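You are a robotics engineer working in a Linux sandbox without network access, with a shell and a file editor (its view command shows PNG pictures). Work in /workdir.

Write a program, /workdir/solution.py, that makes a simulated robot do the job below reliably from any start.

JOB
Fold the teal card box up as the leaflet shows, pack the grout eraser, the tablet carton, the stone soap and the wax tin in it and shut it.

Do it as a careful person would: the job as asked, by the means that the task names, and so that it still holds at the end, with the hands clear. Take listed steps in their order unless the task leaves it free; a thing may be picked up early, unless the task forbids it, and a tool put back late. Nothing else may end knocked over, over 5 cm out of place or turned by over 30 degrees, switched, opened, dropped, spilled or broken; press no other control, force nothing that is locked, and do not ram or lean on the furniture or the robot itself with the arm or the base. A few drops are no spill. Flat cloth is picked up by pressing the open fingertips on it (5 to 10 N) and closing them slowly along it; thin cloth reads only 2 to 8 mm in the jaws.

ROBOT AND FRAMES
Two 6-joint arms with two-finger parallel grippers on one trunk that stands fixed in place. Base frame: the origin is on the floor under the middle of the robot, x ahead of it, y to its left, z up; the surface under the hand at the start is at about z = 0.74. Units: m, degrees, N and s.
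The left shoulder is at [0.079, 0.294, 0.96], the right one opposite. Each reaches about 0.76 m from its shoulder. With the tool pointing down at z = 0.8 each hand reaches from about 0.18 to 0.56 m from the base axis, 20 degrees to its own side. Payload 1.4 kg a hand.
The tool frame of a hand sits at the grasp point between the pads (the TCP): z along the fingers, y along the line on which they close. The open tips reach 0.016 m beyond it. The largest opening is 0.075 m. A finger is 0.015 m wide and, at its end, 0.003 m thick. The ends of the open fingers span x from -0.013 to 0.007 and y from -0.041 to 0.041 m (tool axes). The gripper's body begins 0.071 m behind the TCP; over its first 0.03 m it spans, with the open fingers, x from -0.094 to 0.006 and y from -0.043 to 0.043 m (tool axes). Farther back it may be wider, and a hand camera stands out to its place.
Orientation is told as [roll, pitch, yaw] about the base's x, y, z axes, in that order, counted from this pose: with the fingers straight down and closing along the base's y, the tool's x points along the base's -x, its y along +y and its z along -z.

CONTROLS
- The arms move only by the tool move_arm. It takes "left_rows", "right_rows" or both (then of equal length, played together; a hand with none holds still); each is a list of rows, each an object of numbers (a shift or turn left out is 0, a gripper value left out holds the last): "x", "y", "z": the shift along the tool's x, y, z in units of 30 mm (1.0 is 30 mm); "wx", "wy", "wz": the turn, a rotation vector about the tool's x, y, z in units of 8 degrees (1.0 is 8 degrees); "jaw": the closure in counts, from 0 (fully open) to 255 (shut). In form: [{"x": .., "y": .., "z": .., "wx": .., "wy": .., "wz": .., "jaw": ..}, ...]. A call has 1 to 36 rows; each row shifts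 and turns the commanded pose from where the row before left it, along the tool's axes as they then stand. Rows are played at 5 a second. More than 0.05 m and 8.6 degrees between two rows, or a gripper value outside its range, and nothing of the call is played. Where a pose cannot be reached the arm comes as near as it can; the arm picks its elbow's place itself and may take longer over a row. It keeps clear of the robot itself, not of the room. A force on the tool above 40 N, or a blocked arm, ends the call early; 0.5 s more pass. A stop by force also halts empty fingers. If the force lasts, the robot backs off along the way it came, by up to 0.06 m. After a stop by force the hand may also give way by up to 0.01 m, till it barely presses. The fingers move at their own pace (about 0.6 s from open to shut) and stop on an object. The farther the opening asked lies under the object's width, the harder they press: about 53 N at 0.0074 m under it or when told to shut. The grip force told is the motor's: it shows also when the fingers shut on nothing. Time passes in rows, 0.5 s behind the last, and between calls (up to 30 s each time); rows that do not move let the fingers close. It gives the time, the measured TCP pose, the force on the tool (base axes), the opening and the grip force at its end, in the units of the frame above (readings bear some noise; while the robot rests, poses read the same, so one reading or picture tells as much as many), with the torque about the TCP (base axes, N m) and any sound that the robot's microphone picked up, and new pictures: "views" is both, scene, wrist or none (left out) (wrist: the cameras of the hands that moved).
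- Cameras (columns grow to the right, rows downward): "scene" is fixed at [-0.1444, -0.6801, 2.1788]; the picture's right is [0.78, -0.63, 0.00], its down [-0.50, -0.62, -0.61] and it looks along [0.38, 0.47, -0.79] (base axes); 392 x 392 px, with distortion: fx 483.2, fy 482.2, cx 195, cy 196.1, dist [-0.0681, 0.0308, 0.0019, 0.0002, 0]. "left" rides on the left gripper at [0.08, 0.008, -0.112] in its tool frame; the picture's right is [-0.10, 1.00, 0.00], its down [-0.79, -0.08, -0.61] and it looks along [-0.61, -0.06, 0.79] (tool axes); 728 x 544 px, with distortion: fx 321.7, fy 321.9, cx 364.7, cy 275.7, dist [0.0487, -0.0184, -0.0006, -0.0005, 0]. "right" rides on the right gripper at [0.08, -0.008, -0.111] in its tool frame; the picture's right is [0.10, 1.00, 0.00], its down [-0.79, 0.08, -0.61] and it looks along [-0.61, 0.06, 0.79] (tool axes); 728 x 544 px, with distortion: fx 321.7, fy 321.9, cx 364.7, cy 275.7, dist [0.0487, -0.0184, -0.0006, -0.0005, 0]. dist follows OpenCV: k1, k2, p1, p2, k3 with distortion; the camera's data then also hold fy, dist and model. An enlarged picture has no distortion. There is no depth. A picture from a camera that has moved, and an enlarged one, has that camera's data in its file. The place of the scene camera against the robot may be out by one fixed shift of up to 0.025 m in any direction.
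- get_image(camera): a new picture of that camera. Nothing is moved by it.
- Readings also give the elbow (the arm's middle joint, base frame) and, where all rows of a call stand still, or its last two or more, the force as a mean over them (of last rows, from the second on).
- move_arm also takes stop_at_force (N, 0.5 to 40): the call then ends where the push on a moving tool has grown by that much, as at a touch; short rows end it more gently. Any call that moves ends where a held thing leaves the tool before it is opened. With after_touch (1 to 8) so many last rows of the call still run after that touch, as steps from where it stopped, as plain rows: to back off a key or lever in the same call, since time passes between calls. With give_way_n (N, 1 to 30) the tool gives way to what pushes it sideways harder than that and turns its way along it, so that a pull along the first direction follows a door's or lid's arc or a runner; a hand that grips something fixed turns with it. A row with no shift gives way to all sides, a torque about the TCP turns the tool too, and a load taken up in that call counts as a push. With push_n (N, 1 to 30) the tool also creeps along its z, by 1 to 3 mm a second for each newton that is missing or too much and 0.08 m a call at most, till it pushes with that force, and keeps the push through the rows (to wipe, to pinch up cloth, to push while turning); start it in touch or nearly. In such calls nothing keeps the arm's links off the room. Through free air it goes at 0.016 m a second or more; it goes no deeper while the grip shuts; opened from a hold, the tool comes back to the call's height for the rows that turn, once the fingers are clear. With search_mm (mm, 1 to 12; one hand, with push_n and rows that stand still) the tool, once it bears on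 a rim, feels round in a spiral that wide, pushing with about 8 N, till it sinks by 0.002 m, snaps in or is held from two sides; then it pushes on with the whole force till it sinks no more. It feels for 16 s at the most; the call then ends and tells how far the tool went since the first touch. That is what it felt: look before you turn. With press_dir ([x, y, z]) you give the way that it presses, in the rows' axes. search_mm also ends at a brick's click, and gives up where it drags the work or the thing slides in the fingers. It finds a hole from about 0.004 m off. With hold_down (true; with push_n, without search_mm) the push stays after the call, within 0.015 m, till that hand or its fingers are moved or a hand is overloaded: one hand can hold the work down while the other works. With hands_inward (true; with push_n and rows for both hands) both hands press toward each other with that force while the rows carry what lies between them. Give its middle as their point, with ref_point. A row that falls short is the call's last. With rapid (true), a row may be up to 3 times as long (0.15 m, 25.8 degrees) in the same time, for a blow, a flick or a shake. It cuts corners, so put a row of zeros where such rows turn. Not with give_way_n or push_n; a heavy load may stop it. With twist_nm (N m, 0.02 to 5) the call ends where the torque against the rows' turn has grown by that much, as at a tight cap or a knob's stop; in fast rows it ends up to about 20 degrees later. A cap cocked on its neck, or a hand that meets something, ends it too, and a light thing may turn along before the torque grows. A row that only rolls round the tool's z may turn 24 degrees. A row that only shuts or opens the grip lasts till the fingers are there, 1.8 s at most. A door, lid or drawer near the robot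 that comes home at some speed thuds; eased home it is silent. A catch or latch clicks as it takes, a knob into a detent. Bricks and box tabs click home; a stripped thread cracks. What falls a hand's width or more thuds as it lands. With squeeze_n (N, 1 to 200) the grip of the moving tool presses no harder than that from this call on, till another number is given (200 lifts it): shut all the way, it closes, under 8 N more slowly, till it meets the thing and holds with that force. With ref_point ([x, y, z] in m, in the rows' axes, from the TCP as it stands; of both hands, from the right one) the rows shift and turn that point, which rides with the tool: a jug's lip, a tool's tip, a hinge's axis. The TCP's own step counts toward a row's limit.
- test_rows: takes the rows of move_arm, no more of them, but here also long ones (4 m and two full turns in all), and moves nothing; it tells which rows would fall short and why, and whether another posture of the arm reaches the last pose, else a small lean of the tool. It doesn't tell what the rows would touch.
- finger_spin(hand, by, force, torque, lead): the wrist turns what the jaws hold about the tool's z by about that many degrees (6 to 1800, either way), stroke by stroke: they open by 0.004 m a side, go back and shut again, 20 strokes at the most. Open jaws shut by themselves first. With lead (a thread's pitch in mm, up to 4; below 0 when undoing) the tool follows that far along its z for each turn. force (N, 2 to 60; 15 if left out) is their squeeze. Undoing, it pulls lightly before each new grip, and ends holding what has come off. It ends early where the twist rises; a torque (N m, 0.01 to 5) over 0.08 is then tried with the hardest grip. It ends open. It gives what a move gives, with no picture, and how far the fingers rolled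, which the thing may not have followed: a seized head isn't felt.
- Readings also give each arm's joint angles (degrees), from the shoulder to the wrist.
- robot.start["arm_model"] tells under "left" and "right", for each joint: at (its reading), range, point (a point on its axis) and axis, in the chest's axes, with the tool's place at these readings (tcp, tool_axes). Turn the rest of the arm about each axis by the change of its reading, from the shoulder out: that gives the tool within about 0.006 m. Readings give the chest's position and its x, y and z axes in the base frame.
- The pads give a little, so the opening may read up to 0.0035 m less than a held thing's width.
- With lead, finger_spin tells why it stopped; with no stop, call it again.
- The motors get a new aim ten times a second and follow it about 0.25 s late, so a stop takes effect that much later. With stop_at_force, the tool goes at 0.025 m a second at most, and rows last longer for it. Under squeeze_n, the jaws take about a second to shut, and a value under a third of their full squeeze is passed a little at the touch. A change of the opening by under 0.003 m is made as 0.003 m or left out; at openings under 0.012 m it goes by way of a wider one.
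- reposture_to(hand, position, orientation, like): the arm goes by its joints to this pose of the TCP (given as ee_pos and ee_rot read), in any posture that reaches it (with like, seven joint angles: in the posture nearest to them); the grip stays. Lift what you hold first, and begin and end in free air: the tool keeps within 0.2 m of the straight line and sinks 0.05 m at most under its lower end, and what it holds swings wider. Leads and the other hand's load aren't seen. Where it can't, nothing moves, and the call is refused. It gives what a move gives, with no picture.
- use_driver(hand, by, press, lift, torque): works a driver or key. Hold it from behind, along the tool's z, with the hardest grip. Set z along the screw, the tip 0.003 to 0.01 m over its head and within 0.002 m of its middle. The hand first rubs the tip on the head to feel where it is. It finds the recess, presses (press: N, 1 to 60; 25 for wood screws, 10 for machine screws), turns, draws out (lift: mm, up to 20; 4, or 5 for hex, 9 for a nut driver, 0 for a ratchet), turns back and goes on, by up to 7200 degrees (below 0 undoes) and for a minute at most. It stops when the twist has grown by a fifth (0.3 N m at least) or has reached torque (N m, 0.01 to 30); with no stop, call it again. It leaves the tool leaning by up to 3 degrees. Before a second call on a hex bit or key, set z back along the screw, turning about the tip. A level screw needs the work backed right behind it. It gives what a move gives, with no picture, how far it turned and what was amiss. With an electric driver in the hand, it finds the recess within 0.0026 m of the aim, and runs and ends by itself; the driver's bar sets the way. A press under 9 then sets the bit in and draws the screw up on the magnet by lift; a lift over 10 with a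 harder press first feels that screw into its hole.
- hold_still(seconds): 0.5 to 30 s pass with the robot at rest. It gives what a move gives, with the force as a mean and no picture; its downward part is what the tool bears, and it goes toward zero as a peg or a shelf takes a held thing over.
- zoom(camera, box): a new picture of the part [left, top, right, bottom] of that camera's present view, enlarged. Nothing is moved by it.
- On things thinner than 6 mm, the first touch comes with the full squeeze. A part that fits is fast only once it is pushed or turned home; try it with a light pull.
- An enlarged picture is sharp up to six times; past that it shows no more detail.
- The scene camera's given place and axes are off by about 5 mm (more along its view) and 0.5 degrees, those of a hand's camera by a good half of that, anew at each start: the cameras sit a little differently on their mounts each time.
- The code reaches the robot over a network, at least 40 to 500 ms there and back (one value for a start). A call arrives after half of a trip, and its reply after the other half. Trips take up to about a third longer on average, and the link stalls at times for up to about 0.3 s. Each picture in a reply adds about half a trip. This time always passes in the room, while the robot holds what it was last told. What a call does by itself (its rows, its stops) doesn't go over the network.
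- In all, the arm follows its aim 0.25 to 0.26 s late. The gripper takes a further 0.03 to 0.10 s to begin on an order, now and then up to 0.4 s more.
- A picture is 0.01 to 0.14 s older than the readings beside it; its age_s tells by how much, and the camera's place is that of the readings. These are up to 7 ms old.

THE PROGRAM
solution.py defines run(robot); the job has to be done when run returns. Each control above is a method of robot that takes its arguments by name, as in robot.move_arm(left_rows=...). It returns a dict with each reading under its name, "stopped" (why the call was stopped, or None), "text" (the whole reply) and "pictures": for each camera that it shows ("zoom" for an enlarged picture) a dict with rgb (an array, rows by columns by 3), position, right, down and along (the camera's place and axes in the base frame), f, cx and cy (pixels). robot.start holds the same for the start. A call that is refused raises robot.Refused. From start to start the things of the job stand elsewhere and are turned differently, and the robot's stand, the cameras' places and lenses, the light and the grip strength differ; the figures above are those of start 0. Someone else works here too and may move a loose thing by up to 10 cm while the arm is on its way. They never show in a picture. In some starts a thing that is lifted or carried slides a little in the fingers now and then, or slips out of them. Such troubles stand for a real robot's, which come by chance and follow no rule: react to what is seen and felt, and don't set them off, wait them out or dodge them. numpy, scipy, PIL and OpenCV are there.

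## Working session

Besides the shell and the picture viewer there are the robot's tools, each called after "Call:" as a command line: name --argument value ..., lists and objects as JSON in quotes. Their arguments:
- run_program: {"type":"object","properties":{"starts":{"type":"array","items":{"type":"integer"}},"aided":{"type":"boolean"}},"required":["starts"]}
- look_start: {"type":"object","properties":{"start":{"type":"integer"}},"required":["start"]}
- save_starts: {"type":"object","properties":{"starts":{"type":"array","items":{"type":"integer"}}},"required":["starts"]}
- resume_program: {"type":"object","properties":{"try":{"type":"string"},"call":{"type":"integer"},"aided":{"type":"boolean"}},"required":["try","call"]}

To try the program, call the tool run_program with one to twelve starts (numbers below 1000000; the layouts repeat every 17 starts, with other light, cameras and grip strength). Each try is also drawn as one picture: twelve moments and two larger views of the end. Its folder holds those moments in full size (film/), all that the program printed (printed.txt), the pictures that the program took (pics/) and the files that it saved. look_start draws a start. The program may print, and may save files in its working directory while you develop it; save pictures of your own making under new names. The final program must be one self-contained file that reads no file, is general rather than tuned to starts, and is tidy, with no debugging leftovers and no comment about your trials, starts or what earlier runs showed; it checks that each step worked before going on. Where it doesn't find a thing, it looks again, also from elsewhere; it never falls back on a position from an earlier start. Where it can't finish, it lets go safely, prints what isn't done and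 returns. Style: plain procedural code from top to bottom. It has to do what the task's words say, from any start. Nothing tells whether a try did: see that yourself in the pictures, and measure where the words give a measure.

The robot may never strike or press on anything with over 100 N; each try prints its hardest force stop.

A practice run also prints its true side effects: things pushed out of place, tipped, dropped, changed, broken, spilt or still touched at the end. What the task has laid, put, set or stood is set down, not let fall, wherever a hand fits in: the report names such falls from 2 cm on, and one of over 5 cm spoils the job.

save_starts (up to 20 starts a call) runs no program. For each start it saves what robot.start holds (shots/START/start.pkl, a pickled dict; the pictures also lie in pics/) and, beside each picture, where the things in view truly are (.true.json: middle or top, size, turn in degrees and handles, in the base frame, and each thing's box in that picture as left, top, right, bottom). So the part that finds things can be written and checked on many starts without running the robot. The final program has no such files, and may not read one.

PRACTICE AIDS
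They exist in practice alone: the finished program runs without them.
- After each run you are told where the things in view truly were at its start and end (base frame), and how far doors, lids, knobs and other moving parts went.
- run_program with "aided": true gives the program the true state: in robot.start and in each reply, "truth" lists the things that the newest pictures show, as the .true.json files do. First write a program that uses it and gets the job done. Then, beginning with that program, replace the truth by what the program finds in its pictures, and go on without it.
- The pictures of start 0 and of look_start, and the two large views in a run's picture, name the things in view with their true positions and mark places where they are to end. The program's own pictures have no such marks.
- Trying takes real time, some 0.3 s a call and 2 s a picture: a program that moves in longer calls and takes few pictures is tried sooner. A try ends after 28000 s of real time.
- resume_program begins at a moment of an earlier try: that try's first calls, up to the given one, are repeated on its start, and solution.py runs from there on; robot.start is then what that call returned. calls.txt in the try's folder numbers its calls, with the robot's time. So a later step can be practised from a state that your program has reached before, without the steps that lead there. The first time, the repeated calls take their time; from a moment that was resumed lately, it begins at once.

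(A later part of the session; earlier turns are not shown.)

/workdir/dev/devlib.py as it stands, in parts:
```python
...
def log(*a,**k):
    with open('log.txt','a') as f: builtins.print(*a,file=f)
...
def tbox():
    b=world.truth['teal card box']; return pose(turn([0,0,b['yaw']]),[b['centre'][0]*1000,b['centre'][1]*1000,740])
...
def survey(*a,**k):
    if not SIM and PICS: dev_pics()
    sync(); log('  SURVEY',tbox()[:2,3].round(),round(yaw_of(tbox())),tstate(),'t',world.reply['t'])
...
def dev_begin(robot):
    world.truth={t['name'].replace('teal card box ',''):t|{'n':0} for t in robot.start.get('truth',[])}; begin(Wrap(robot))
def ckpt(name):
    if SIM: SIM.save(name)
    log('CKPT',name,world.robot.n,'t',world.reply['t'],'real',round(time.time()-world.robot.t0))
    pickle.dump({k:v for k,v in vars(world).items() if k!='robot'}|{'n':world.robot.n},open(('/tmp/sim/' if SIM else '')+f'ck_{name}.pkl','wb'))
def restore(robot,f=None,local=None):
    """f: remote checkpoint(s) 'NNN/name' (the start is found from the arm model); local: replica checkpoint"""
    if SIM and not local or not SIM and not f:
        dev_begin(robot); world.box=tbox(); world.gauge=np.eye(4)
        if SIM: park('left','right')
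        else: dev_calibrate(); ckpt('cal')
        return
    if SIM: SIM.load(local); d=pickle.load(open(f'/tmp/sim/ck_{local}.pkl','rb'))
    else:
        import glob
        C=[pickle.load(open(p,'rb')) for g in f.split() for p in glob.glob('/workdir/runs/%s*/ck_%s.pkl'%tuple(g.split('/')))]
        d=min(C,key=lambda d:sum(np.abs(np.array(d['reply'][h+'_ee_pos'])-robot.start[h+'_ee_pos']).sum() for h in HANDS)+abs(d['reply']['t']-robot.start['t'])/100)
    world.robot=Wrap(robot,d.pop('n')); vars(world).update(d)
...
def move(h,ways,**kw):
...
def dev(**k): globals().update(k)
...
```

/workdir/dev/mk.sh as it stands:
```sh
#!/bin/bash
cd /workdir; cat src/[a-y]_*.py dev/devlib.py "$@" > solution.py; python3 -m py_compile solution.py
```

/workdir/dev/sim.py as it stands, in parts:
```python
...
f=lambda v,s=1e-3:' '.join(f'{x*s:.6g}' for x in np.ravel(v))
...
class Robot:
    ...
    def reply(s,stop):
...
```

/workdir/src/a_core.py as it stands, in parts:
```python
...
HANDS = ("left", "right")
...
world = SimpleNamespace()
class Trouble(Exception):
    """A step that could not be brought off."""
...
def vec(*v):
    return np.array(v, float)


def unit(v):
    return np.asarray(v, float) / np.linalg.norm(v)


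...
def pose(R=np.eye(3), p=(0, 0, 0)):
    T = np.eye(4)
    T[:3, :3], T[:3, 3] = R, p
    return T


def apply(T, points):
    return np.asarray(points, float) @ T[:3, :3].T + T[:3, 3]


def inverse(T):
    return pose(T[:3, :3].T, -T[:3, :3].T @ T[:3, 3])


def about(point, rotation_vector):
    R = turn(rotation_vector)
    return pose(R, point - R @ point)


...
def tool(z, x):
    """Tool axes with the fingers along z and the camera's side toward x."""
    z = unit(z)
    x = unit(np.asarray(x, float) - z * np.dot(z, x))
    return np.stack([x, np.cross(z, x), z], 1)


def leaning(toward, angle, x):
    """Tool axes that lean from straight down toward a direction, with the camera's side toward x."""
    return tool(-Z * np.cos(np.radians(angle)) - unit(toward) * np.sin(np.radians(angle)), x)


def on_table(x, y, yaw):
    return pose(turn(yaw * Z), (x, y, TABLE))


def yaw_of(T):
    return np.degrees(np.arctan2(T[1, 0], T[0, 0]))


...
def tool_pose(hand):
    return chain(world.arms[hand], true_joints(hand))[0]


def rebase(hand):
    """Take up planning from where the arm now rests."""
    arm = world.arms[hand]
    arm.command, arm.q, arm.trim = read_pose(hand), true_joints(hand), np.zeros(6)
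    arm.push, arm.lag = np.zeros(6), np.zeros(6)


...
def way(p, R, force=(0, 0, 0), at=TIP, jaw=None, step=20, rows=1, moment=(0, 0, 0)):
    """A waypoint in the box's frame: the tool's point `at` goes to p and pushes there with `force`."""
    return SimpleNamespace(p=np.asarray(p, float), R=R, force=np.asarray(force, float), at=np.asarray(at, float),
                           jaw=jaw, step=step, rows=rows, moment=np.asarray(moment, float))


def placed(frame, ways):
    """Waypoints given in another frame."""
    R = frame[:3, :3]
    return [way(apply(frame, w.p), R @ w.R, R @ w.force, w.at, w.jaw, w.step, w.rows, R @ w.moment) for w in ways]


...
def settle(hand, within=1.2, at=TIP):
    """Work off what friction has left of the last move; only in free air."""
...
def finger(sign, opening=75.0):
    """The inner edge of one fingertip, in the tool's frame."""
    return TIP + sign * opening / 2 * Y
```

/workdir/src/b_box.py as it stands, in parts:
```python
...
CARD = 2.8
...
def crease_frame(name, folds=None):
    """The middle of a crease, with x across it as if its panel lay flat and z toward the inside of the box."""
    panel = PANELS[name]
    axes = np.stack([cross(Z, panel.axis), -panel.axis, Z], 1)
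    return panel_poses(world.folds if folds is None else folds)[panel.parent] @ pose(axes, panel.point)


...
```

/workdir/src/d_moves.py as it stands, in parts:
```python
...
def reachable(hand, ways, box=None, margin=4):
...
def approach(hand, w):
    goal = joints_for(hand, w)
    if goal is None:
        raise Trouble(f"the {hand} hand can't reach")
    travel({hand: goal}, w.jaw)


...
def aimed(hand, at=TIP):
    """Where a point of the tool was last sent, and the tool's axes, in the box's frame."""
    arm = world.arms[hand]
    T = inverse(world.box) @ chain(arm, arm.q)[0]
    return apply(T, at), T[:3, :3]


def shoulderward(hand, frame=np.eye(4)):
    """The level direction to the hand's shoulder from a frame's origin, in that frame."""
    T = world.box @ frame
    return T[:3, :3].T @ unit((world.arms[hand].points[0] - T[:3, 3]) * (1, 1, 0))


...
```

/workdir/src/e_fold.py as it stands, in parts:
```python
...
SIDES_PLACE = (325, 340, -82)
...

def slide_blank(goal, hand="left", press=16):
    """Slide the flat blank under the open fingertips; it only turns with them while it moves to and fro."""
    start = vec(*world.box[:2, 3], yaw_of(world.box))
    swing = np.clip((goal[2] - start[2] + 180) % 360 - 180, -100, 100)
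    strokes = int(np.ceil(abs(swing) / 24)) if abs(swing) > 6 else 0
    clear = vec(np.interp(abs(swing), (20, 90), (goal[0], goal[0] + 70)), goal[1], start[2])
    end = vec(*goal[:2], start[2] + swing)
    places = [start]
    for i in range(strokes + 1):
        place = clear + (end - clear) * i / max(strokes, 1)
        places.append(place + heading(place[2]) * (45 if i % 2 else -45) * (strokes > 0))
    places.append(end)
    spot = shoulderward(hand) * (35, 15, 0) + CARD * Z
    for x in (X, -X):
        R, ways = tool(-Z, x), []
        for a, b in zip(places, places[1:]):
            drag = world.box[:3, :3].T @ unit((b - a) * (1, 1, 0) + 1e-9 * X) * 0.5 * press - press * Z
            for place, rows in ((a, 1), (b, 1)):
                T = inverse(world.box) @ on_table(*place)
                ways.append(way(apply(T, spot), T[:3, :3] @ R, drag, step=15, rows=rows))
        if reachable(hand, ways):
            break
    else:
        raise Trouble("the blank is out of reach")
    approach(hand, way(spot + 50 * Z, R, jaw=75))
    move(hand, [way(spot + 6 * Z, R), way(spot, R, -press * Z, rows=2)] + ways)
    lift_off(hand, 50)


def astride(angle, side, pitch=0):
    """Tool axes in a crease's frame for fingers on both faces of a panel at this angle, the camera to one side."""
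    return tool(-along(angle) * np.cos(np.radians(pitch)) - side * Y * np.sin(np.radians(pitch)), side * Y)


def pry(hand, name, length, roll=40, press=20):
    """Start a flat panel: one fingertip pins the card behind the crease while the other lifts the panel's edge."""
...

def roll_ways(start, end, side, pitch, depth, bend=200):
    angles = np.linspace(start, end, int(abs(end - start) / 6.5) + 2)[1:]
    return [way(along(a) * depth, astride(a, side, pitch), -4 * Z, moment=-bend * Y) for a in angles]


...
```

```bash
cd /workdir; python3 - <<'E'
s=open('src/e_fold.py').read()
a=s.index('def slide_blank'); b=s.index('def astride')
s=s[:a]+'''def drag(spot, places, press, hand="left"):
    """Press the open fingertips on a spot of the flat blank and lead it through these poses."""
    spot = vec(*spot, CARD)
    for x in (X, -X):
        R, ways, last = tool(-Z, x), [], spot
        for place in places:
            T = inverse(world.box) @ place
            force = press * (0.5 * unit(apply(T, spot) - last) - Z)
            ways += [way(last, R, force)] * (not ways) + [way(apply(T, spot), T[:3, :3] @ R, force, step=14)]
            last = apply(T, spot)
        if reachable(hand, ways, margin=1):
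            break
    else:
        raise Trouble("the blank is out of reach")
    approach(hand, way(spot + 45 * Z, R, jaw=70))
    move(hand, [way(spot + 6 * Z, R), way(spot, R, -press * Z, rows=2)] + ways
         + [way(last, ways[-1].R, rows=2), way(last + 45 * Z, ways[-1].R)])


def slide_blank(goal):
    """Drag the flat blank by its floor and swing it round by a wing till it lies at the goal."""
    for _ in range(9):
        x, y, yaw = *world.box[:2, 3], yaw_of(world.box)
        swing = goal[2] - yaw
        place = vec(goal[0] + np.interp(-swing, (60, 130), (0, 60)), goal[1])
        if np.linalg.norm(place - (x, y)) > 20:
            drag((shoulderward("left") * (45, 20, 0))[:2], [on_table(*place, yaw)], 12)
        elif abs(swing) > 7:
            drag((100, 172), [on_table(x, y, yaw + a) for a in np.linspace(0, np.clip(1.2 * swing, -70, 70), 8)[1:]], 8)
        else:
            return
        survey()
    raise Trouble("the blank won't slide into place")


'''+s[b:]
a=s.index('def pry'); b=s.index('def roll_ways')
s=s[:a]+'''def pry(hand, name, length, roll=40, press=22, back=10, squeeze=12, pace=5):
    """Start a flat panel: one fingertip pins the card behind the crease while the other lifts the panel's edge."""
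    frame = crease_frame(name)
    side = np.sign(shoulderward(hand, frame)[1])
    outer, opening = np.sign(astride(90, side)[0, 1]), length + back + 8
    edge, R = vec(length + 5, 0, -CARD / 2), astride(87.5, side)
    middle = edge + (-opening / 2, 0, CARD / 2)
    approach(hand, placed(frame, [way(middle + 35 * Z, R, jaw=opening)])[0])
    move(hand, placed(frame, [way(middle + 6 * Z, R)]))
    settle(hand)
    move(hand, placed(frame, [way(middle, R, -press * 0.7 * Z, rows=3), way(middle, R, -press * 0.7 * Z, jaw=0, rows=2)]),
         squeeze_n=squeeze)
    width = world.reply[hand + "_opening"] * 1000
    pinned = vec(length - width - 1.5, 0, CARD / 2)
    move(hand, placed(frame, [way(pinned, astride(90 + angle, side), -press * Z, finger(-outer, width))
                              for angle in np.arange(roll, -2, -pace)[::-1]]))
    move(hand, placed(frame, [way(pinned, astride(90 + roll, side), -6 * Z, finger(-outer), jaw=75, rows=2),
                              way(pinned + 45 * Z, astride(100, side), at=finger(-outer))]), squeeze_n=200)


'''+s[b:]
open('src/e_fold.py','w').write(s)
s=open('dev/devlib.py').read()
s+='''LAY=[(411,209),(420,203),(368,155),(356,309),(412,160),(415,184),(367,-4),(403,191),(413,131),(437,148),(511,164),(435,204),(414,162),(477,55),(358,127),(504,168),(440,210)]
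def which():
    if not hasattr(world,'layout'): world.layout=int(np.linalg.norm(np.array(LAY)-tbox()[:2,3],axis=1).argmin())
    return world.layout
def safe(f,*a,**k):
    try: f(*a,**k); return True
    except (Trouble,world.robot.Refused) as e:
        log('TROUBLE',f.__name__,a,e)
        for h in HANDS:
            rebase(h)
            if tool_pose(h)[2,3]<800:
                p,R=aimed(h); move(h,[way(p,R,jaw=75,rows=3),way(p+Z*70,R)],squeeze_n=200)
'''
s=s.replace("dev_begin(robot); world.box=tbox(); world.gauge","dev_begin(robot); which(); world.box=tbox(); world.gauge")
open('dev/devlib.py','w').write(s)
E
cat > dev/i4.py <<'E'
def run(robot):
    restore(robot); survey()
    safe(slide_blank,SIDES_PLACE); ckpt('slid')
    V={7:dict(),13:dict(pace=3,squeeze=16),0:dict(back=20),3:dict(squeeze=8,press=16),10:dict(squeeze=18,press=26),8:dict(back=5,pace=7)}[which()]; log(V)
    for name in ('side+','side-'):
        for _ in range(2):
            if world.folds[name]>13: break
            dev(SPLIT=3*(name=='side+')); safe(pry,'left',name,45,**V); dev(SPLIT=0); survey()
        if world.folds[name]>11: safe(fold_side,'left',name); survey()
    ckpt('sides')
E
dev/mk.sh dev/i4.py; python3 dev/sim.py 7 2>&1 | cut -c1-200; for s in 13 0 3 10; do python3 dev/sim.py $s 2>&1 | grep -E "SURV|TROU|Err" | cut -c1-100; done
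```

```text
  SURVEY [403. 191.] -11 box 0,0,0 z-0 t0  t 2.6
3 drag l [-140 135 48] e[1 1 1] r[0 0 0] F[-1 0 -4] w70 g0 | box -60,76,-3 z-0 t0  | l.f+/floor:40 l.f-/floor:49 l.f+/back:31
  SURVEY [359. 277.] -14 box 0,0,0 z-0 t0  t 9.6
5 drag l [-86 51 48] e[1 1 1] r[0 0 0] F[-1 0 -4] w70 g0 | box -21,29,-1 z-0 t0  | l.f+/floor:31 l.f-/floor:43
  SURVEY [346. 310.] -15 box 0,0,0 z-0 t0  t 14.6
7 drag l [-65 19 48] e[1 1 1] r[0 0 0] F[-1 0 -4] w70 g0 | box -10,14,-1 z-0 t0  | l.f+/floor:37 l.f-/floor:30
  SURVEY [339. 326.] -16 box 0,0,0 z-0 t0  t 19.0
9 drag l [196 -35 48] e[2 -1 2] r[0 0 -1] F[-1 0 -2] w70 g0 | box 2,-13,-27 z-0 t0  | l.f+/wing+:39 l.f-/wing+:22 l.f-/be+:8 table/l.f-:27
  SURVEY [338. 313.] -43 box 0,0,0 z-0 t0  t 28.2
11 drag l [-59 -3 48] e[0 1 0] r[0 0 0] F[0 0 -4] w70 g0 | box -17,10,-1 z-0 t0  | l.f+/floor:48 l.f-/floor:15
  SURVEY [332. 332.] -43 box 0,0,0 z-0 t0  t 33.6
13 drag l [194 46 48] e[2 0 2] r[0 0 -1] F[-1 0 -2] w70 g0 | box 3,-13,-23 z-0 t0  | l.f+/wing+:34 l.f-/wing+:22 table/l.f-:24
  SURVEY [326. 321.] -66 box 0,0,0 z-0 t0  t 41.6
15 drag l [150 130 48] e[1 1 2] r[0 0 0] F[0 0 -2] w70 g0 | box 11,-1,-14 z-0 t0  | l.f-/wing+:23 l.f+/wing+:17
  SURVEY [330. 310.] -80 box 0,0,0 z-0 t0  t 48.6
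17 drag l [-36 -20 48] e[0 0 0] r[0 0 -1] F[1 0 -4] w70 g0 | box -23,4,-1 z-0 t0  | l.f-/floor:45
  SURVEY [330. 334.] -81 box 0,0,0 z-0 t0  t 54.0
CKPT slid 17 t 54.0 real 7
{}
19 pry l [105 0 7] e[1 -2 -1] r[0 0 0] F[1 1 3] w63 g0 | box 0,-0,0 z-0 t0  | 
21 pry l [105 0 1] e[0 2 0] r[0 0 0] F[1 0 19] w56 g12 | box 1,-0,0 z-0 t0  | table/l.f-:11 l.f+/floor:23 l.f-/side+:13
22 pry l [74 0 3] e[3 2 0] r[0 0 0] F[1 2 17] w55 g12 | box 1,-0,0 z-0 t0 side+:17 | table/l.f-:1 l.f+/floor:22 l.f-/side+:14
23 pry l [74 0 3] e[3 2 -2] r[0 -1 0] F[1 1 22] w42 g12 | box -5,1,-0 z-0 t0 side+:26 | l.f+/floor:21 l.f-/side+:19 l.f+/side+:38
24 pry l [74 0 3] e[3 2 -3] r[0 0 0] F[2 -1 22] w42 g12 | box -5,1,-0 z-0 t0 side+:41 | l.f+/side+:21 l.f-/side+:21
25 pry l [74 0 48] e[1 0 0] r[0 0 0] F[0 -1 -3] w75 g0 | box -9,-0,0 z-0 t0 side+:18 | l.f+/side+:145 l.f-/side+:127
  SURVEY [328. 343.] -81 box 0,0,0 z-0 t0 side+:18 t 65.6
27 fold_side l [144 0 3] e[-1 -1 -1] r[0 0 0] F[2 1 2] w36 g0 | box -0,0,0 z-0 t0 side+:18 | table/l.f-:2
29 fold_side l [104 0 17] e[-3 0 4] r[0 1 -1] F[0 2 -2] w3 g53 | box -8,0,-1 z0 t0 side+:41 | table/l.f-:29 l.f-/side+:67 l.f+/side+:69
30 fold_side l [86 0 25] e[-9 1 5] r[0 2 0] F[-1 1 6] w3 g53 | box -10,-1,0 z0 t0 side+:88 | l.f+/side+:74 l.f-/side+:65
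31 fold_side l [92 0 21] e[-13 2 13] r[1 4 0] F[0 0 6] w3 g53 | box -19,3,0 z-0 t0 side+:71 | l.f+/side+:79 l.f-/side+:64
32 fold_side l [73 0 16] e[-6 12 9] r[1 -1 2] F[-6 -3 15] w3 g53 | box 3,12,0 z-0 t0 side+:133 | l.f+/side+:59 l.f-/side+:64
34 fold_side l [93 0 81] e[1 1 1] r[0 0 0] F[0 0 -3] w30 g0 | box 3,7,-1 z-0 t0 side+:79 | l.f+/side+:143 l.f-/side+:161 inner/fe+:2 back/be+:3 top/fe+:2 front/fe+:1 l.f+2/side+:92 l.f-2/side+:141
  SURVEY [335. 341.] -82 box 0,0,0 z-0 t0 side+:79 t 101.4
36 pry l [-105 0 7] e[0 -2 -1] r[0 0 0] F[-1 1 3] w63 g0 | box -0,0,0 z-0 t0 side+:79 | 
38 pry l [-105 0 1] e[0 2 0] r[0 0 0] F[-1 0 19] w56 g12 | box -2,-0,-0 z-0 t0 side+:79 | table/l.f+:11 l.f-/floor:21 l.f+/side-:13
39 pry l [-74 0 3] e[-3 2 -3] r[0 0 0] F[-2 -1 22] w42 g12 | box 6,1,0 z-0 t0 side-:41 side+:79 | table/l.f+:2 l.f+/side-:71 l.f-/floor:102 l.f-/side-:40
40 pry l [-74 0 48] e[-1 0 0] r[0 0 0] F[0 -1 -3] w75 g0 | box 9,-3,-1 z-0 t0 side-:17 side+:79 | l.f+/side-:37 l.f-/side-:16
  SURVEY [334. 332.] -83 box 0,0,0 z-0 t0 side-:17 side+:79 t 111.8
42 fold_side l [-144 0 3] e[1 -1 -1] r[0 0 0] F[-2 1 2] w36 g0 | box -0,-0,-0 z-0 t0 side-:17 side+:79 | table/l.f+:2
44 fold_side l [-105 0 18] e[3 0 4] r[0 -1 1] F[-1 2 -3] w2 g53 | box 8,0,0 z0 t0 side-:40 side+:79 | table/l.f+:31 l.f+/side-:65 l.f-/side-:79
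45 fold_side l [-86 0 26] e[6 2 4] r[0 -1 0] F[1 1 5] w3 g53 | box 7,1,-0 z-0 t0 side-:89 side+:79 | l.f+/side-:73 l.f-/side-:74
46 fold_side l [-92 0 21] e[12 2 11] r[1 -3 0] F[0 0 5] w3 g53 | box 17,5,0 z-0 t0 side-:72 side+:79 | l.f+/side-:70 l.f-/side-:77
47 fold_side l [-73 0 16] e[5 10 7] r[1 0 -1] F[4 -2 12] w2 g53 | box -2,13,0 z0 t0 side-:133 side+:79 | l.f+/side-:65 l.f-/side-:70 front/fe-:2
49 fold_side l [-93 0 81] e[-1 1 1] r[0 0 0] F[0 0 -3] w30 g0 | box -2,8,1 z-0 t0 side-:79 side+:79 | l.f+/side-:175 l.f-/side-:136 inner/fe-:2 top/fe-:1 back/be-:3 l.f+2/side-:166 l.f-2/side-:125
  SURVEY [341. 335.] -82 box 0,0,0 z-0 t0 side-:79 side+:79 t 147.6
CKPT sides 49 t 147.6 real 19
 sim 148 s real 19 s
  SURVEY [477.  55.] 54 box 0,0,0 z-0 t0  t 3.0
  SURVEY [425. 245.] 63 box 0,0,0 z-0 t0  t 12.2
  SURVEY [404. 307.] 62 box 0,0,0 z-0 t0  t 19.0
  SURVEY [397. 324.] 62 box 0,0,0 z-0 t0  t 23.4
  SURVEY [393. 330.] 61 box 0,0,0 z-0 t0  t 27.6
TROUBLE slide_blank ((325, 340, -82),) the left hand can't reach
  SURVEY [382. 310.] 61 box 0,0,0 z-0 t0 side+:23 t 48.8
TROUBLE fold_side ('left', 'side+') the left hand can't reach
  SURVEY [382. 310.] 61 box 0,0,0 z-0 t0 side+:23 t 48.8
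  SURVEY [382. 313.] 61 box 0,0,0 z-0 t0 side-:23 side+:23 t 61.1
  SURVEY [390. 301.] 61 box 0,0,0 z-0 t0 side-:79 side+:23 t 94.8
  SURVEY [411. 209.] -112 box 0,0,0 z-0 t0  t 2.6
  SURVEY [352. 305.] -113 box 0,0,0 z-0 t0  t 9.8
  SURVEY [339. 328.] -114 box 0,0,0 z-0 t0  t 14.6
  SURVEY [350. 344.] -91 box 0,0,0 z-0 t0  t 22.0
  SURVEY [340. 343.] -91 box 0,0,0 z-0 t0  t 27.4
  SURVEY [344. 344.] -82 box 0,0,0 z-0 t0  t 33.6
  SURVEY [343. 350.] -83 box 0,0,0 z-0 t0 side+:9 t 45.4
  SURVEY [342. 380.] -85 box 0,0,0 z-0 t0 side+:34 t 56.4
  SURVEY [346. 381.] -85 box 0,0,0 z-0 t0 side+:78 t 89.2
  SURVEY [345. 370.] -84 box 0,0,0 z-0 t0 side-:13 side+:78 t 99.6
  SURVEY [353. 378.] -83 box 0,0,0 z-0 t0 side-:79 side+:78 t 135.4
  SURVEY [356. 309.] -6 box 0,0,0 z-0 t0  t 3.0
  SURVEY [349. 326.] -7 box 0,0,0 z-0 t0  t 7.8
  SURVEY [350. 311.] -31 box 0,0,0 z-0 t0  t 17.0
  SURVEY [336. 331.] -32 box 0,0,0 z-0 t0  t 22.6
  SURVEY [331. 316.] -57 box 0,0,0 z-0 t0  t 32.0
  SURVEY [330. 333.] -58 box 0,0,0 z-0 t0  t 38.0
  SURVEY [334. 316.] -77 box 0,0,0 z-0 t0  t 45.8
  SURVEY [331. 334.] -77 box 0,0,0 z-0 t0  t 51.0
  SURVEY [330. 334.] -77 box 0,0,0 z-0 t0 side+:18 t 62.6
  SURVEY [339. 335.] -78 box 0,0,0 z-0 t0 side+:79 t 98.4
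  SURVEY [338. 334.] -78 box 0,0,0 z-0 t0 side-:19 side+:79 t 108.8
  SURVEY [343. 336.] -77 box 0,0,0 z-0 t0 side-:78 side+:79 t 141.0
  SURVEY [511. 164.] -72 box 0,0,0 z-0 t0  t 2.6
  SURVEY [380. 293.] -78 box 0,0,0 z-0 t0  t 11.2
  SURVEY [346. 325.] -79 box 0,0,0 z-0 t0  t 17.8
  SURVEY [336. 336.] -78 box 0,0,0 z-0 t0  t 22.0
  SURVEY [334. 343.] -79 box 0,0,0 z-0 t0 side+:23 t 33.6
  SURVEY [348. 344.] -79 box 0,0,0 z-0 t0 side+:79 t 66.0
  SURVEY [349. 337.] -80 box 0,0,0 z-0 t0 side-:23 side+:79 t 76.4
  SURVEY [353. 343.] -79 box 0,0,0 z-0 t0 side-:79 side+:79 t 108.8
```

```bash
cd /workdir; python3 - <<'E'
s=open('src/e_fold.py').read()
a=s.index('def drag'); b=s.index('def slide_blank')
s=s[:a]+'''def drag(spot, places, press, hand="left"):
    """Press the fingertips on a spot of the flat blank and lead it through these poses."""
    spot = vec(*spot, CARD)
    home = shoulderward(hand, pose(p=spot))
    R, ways, last = leaning(home, 8, home), [], spot
    for place in places:
        T = inverse(world.box) @ place
        force = press * (0.5 * unit(apply(T, spot) - last) - Z)
        ways += [way(last, R, force)] * (not ways) + [way(apply(T, spot), T[:3, :3] @ R, force, step=14)]
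        last = apply(T, spot)
    approach(hand, way(spot + 45 * Z, R, jaw=0))
    move(hand, [way(spot + 6 * Z, R), way(spot, R, -press * Z, rows=2)] + ways
         + [way(last, ways[-1].R, rows=2), way(last + 45 * Z, ways[-1].R)])


'''+s[b:]
s=s.replace('(45, 20, 0))[:2], [on_table(*place, yaw)], 12)','(45, 30, 0))[:2], [on_table(*place, yaw)], 10)').replace('drag((100, 172)','drag((100, 185)').replace('8)[1:]], 8)','8)[1:]], 6)')
open('src/e_fold.py','w').write(s)
E
dev/mk.sh dev/i4.py; for s in 13 7 10; do python3 dev/sim.py $s 2>&1 | grep -E "SURV|TROU|Err" | cut -c1-100; done
```

```text
  SURVEY [477.  55.] 54 box 0,0,0 z-0 t0  t 3.0
  SURVEY [401. 302.] 56 box 0,0,0 z-0 t0  t 12.4
  SURVEY [394. 326.] 56 box 0,0,0 z-0 t0  t 17.0
  SURVEY [458. 313.] 27 box 0,0,0 z-0 t0  t 25.8
  SURVEY [404. 328.] 23 box 0,0,0 z-0 t0  t 32.2
  SURVEY [377. 336.] 21 box 0,0,0 z-0 t0  t 36.6
TROUBLE slide_blank ((325, 340, -82),) the left hand can't reach
  SURVEY [361. 332.] 20 box 0,0,0 z-0 t0 side+:21 t 56.8
TROUBLE fold_side ('left', 'side+') the left hand can't reach
  SURVEY [361. 332.] 20 box 0,0,0 z-0 t0 side+:21 t 56.8
  SURVEY [365. 335.] 21 box 0,0,0 z-0 t0 side-:23 side+:21 t 69.3
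TROUBLE fold_side ('left', 'side-') the left hand can't reach
  SURVEY [365. 335.] 21 box 0,0,0 z-0 t0 side-:23 side+:21 t 69.3
  SURVEY [403. 191.] -11 box 0,0,0 z-0 t0  t 2.6
  SURVEY [356. 284.] -19 box 0,0,0 z-0 t0  t 9.6
  SURVEY [338. 324.] -22 box 0,0,0 z-0 t0  t 14.6
  SURVEY [334. 331.] -23 box 0,0,0 z-0 t0  t 18.8
  SURVEY [344. 296.] -41 box 0,0,0 z-0 t0  t 28.0
  SURVEY [335. 323.] -44 box 0,0,0 z-0 t0  t 33.8
  SURVEY [329. 280.] -65 box 0,0,0 z-0 t0  t 41.8
  SURVEY [328. 319.] -67 box 0,0,0 z-0 t0  t 47.8
  SURVEY [327. 323.] -68 box 0,0,0 z-0 t0  t 52.0
  SURVEY [325. 308.] -75 box 0,0,0 z-0 t0  t 58.6
TROUBLE slide_blank ((325, 340, -82),) the blank won't slide into place
  SURVEY [324. 317.] -76 box 0,0,0 z-0 t0 side+:15 t 72.6
  SURVEY [317. 317.] -72 box 0,0,0 z-0 t0 side+:45 t 110.6
  SURVEY [316. 310.] -74 box 0,0,0 z-0 t0 side-:18 side+:45 t 123.4
  SURVEY [323. 317.] -73 box 0,0,0 z-0 t0 side-:79 side+:45 t 161.8
  SURVEY [511. 164.] -72 box 0,0,0 z-0 t0  t 2.6
  SURVEY [383. 269.] -82 box 0,0,0 z-0 t0  t 11.0
  SURVEY [342. 323.] -86 box 0,0,0 z-0 t0  t 16.4
  SURVEY [334. 333.] -87 box 0,0,0 z-0 t0  t 20.6
  SURVEY [333. 341.] -87 box 0,0,0 z-0 t0 side+:23 t 32.0
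  SURVEY [347. 338.] -88 box 0,0,0 z-0 t0 side+:79 t 64.4
  SURVEY [348. 326.] -88 box 0,0,0 z-0 t0 side-:25 side+:79 t 74.8
  SURVEY [356. 331.] -87 box 0,0,0 z-0 t0 side-:79 side+:79 t 107.0
```

```bash
cd /workdir; cat > dev/i4.py <<'E'
def shove(by, hand='left'):
    spot=vec(-np.sign(by)*139,-85,0); home=shoulderward(hand,pose(p=spot)); R=leaning(home,12,home); ways=[]; last=spot
    for a in np.linspace(0,by+2.5*np.sign(by),8)[1:]:
        T=about(vec(0,120,0),a*Z); ways.append(way(apply(T,spot),T[:3,:3]@R,2*unit(apply(T,spot)-last)-3*Z,step=14)); last=apply(T,spot)
    approach(hand,way(spot+45*Z,R,jaw=0))
    move(hand,[way(spot+6*Z,R),way(spot,R,-3*Z,rows=2)]+ways+[way(last,ways[-1].R,rows=2),way(last+45*Z,ways[-1].R)])
def slide2(goal):
    for _ in range(9):
        yaw=yaw_of(world.box); a=np.clip(goal[2]-yaw,-45,45)*(abs(goal[2]-yaw)>7)
        place=on_table(*goal[:2],yaw+a)@about(vec(0,120,0),-a*Z)
        if np.linalg.norm(place[:2,3]-world.box[:2,3])>(30 if a else 20): drag((shoulderward("left") * (45, 30, 0))[:2], [place], 10)
        elif a: log('shove',a); shove(a)
        else: return
        survey()
def run(robot):
    restore(robot); survey()
    safe(slide2 if which() in (13,3,0) else slide_blank,SIDES_PLACE); ckpt('slid')
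    V={7:dict(),13:dict(pace=3,squeeze=16),0:dict(back=20),3:dict(squeeze=8,press=16),10:dict(squeeze=18,press=26),8:dict(back=16,pace=7)}[which()]; log(V)
    for name in ('side+','side-'):
        for _ in range(2):
            if world.folds[name]>13: break
            dev(SPLIT=3*(name=='side+')); safe(pry,'left',name,45,**V); dev(SPLIT=0); survey()
        if world.folds[name]>11: safe(fold_side,'left',name); survey()
    ckpt('sides')
E
dev/mk.sh dev/i4.py; for s in 13 3 0; do python3 dev/sim.py $s 2>&1 | grep -E "SURV|TROU|Err|shove" | cut -c1-100 | head -14; done; cat > dev/logs.sh <<'E'
#!/bin/bash
# logs.sh RUN [grep pattern] [width]
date; for R in /workdir/runs/$1*; do echo "== $(basename $R)"; grep -E "${2:-.}" $R/log.txt | cut -c1-${3:-170}; grep -A12 Traceback $R/printed.txt | tail -4; done
E
chmod +x dev/logs.sh
```

```text
  SURVEY [477.  55.] 54 box 0,0,0 z-0 t0  t 3.0
  SURVEY [411. 349.] 58 box 0,0,0 z-0 t0  t 13.0
  SURVEY [406. 382.] 58 box 0,0,0 z-0 t0  t 18.0
shove -45.0
7 shove l [-57 -121 45] e[0 -1 2] r[0 0 0] F[0 1 -2] w-3 g38 | box -115,32,-33 z-0 t0  | table/l.f+:
  SURVEY [317. 302.] 25 box 0,0,0 z-0 t0  t 27.0
  SURVEY [394. 335.] 28 box 0,0,0 z-0 t0  t 33.2
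shove -45.0
11 shove l [-57 -121 45] e[0 -1 1] r[0 0 0] F[0 0 -3] w-3 g38 | box -113,37,-33 z-0 t0  | table/l.f+
  SURVEY [277. 314.] -5 box 0,0,0 z-0 t0  t 42.0
TROUBLE slide2 ((325, 340, -82),) the left hand can't reach
  SURVEY [263. 318.] -4 box 0,0,0 z-0 t0 side+:21 t 58.8
TROUBLE fold_side ('left', 'side+') the left hand can't reach
  SURVEY [263. 318.] -4 box 0,0,0 z-0 t0 side+:21 t 58.8
  SURVEY [356. 309.] -6 box 0,0,0 z-0 t0  t 3.0
  SURVEY [369. 307.] -5 box 0,0,0 z-0 t0  t 8.2
  SURVEY [370. 307.] -6 box 0,0,0 z-0 t0  t 12.6
  SURVEY [371. 308.] -6 box 0,0,0 z-0 t0  t 17.0
  SURVEY [372. 308.] -6 box 0,0,0 z-0 t0  t 21.4
  SURVEY [372. 308.] -6 box 0,0,0 z-0 t0  t 25.8
  SURVEY [372. 308.] -6 box 0,0,0 z-0 t0  t 30.2
  SURVEY [373. 308.] -6 box 0,0,0 z-0 t0  t 34.6
  SURVEY [373. 309.] -6 box 0,0,0 z-0 t0  t 39.0
  SURVEY [373. 309.] -6 box 0,0,0 z-0 t0  t 43.4
  SURVEY [363. 311.] -8 box 0,0,0 z-0 t0 side+:10 t 55.2
  SURVEY [334. 319.] -10 box 0,0,0 z-0 t0 side+:31 t 66.6
TROUBLE fold_side ('left', 'side+') the left hand can't reach
  SURVEY [334. 319.] -10 box 0,0,0 z-0 t0 side+:31 t 66.6
  SURVEY [411. 209.] -112 box 0,0,0 z-0 t0  t 2.6
  SURVEY [344. 364.] -122 box 0,0,0 z-0 t0  t 10.2
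  SURVEY [345. 400.] -125 box 0,0,0 z-0 t0  t 15.2
shove 42.73854782786542
7 shove l [48 -123 45] e[-1 -1 0] r[0 0 0] F[-1 0 -6] w-3 g38 | box 108,31,32 z-0 t0  | table/l.f+:2
  SURVEY [309. 293.] -93 box 0,0,0 z-0 t0  t 22.0
  SURVEY [323. 347.] -97 box 0,0,0 z-0 t0  t 27.8
shove 15.380618439968444
11 shove l [-69 -118 45] e[-1 0 0] r[0 0 0] F[-1 0 -6] w-3 g38 | box 41,0,12 z-0 t0  | table/l.f+:13
  SURVEY [318. 306.] -85 box 0,0,0 z-0 t0  t 33.4
  SURVEY [324. 329.] -87 box 0,0,0 z-0 t0  t 38.6
  SURVEY [322. 331.] -87 box 0,0,0 z-0 t0 side+:13 t 51.1
TROUBLE fold_side ('left', 'side+') force
  SURVEY [327. 444.] -91 box 0,0,0 z-0 t0 side+:50 t 66.9
```

```bash
cd /workdir; sed -i 's/which() in (13,3,0)/which() in (13,8,0)/' dev/i4.py; dev/mk.sh dev/i4.py
```

```text
(no output)
```

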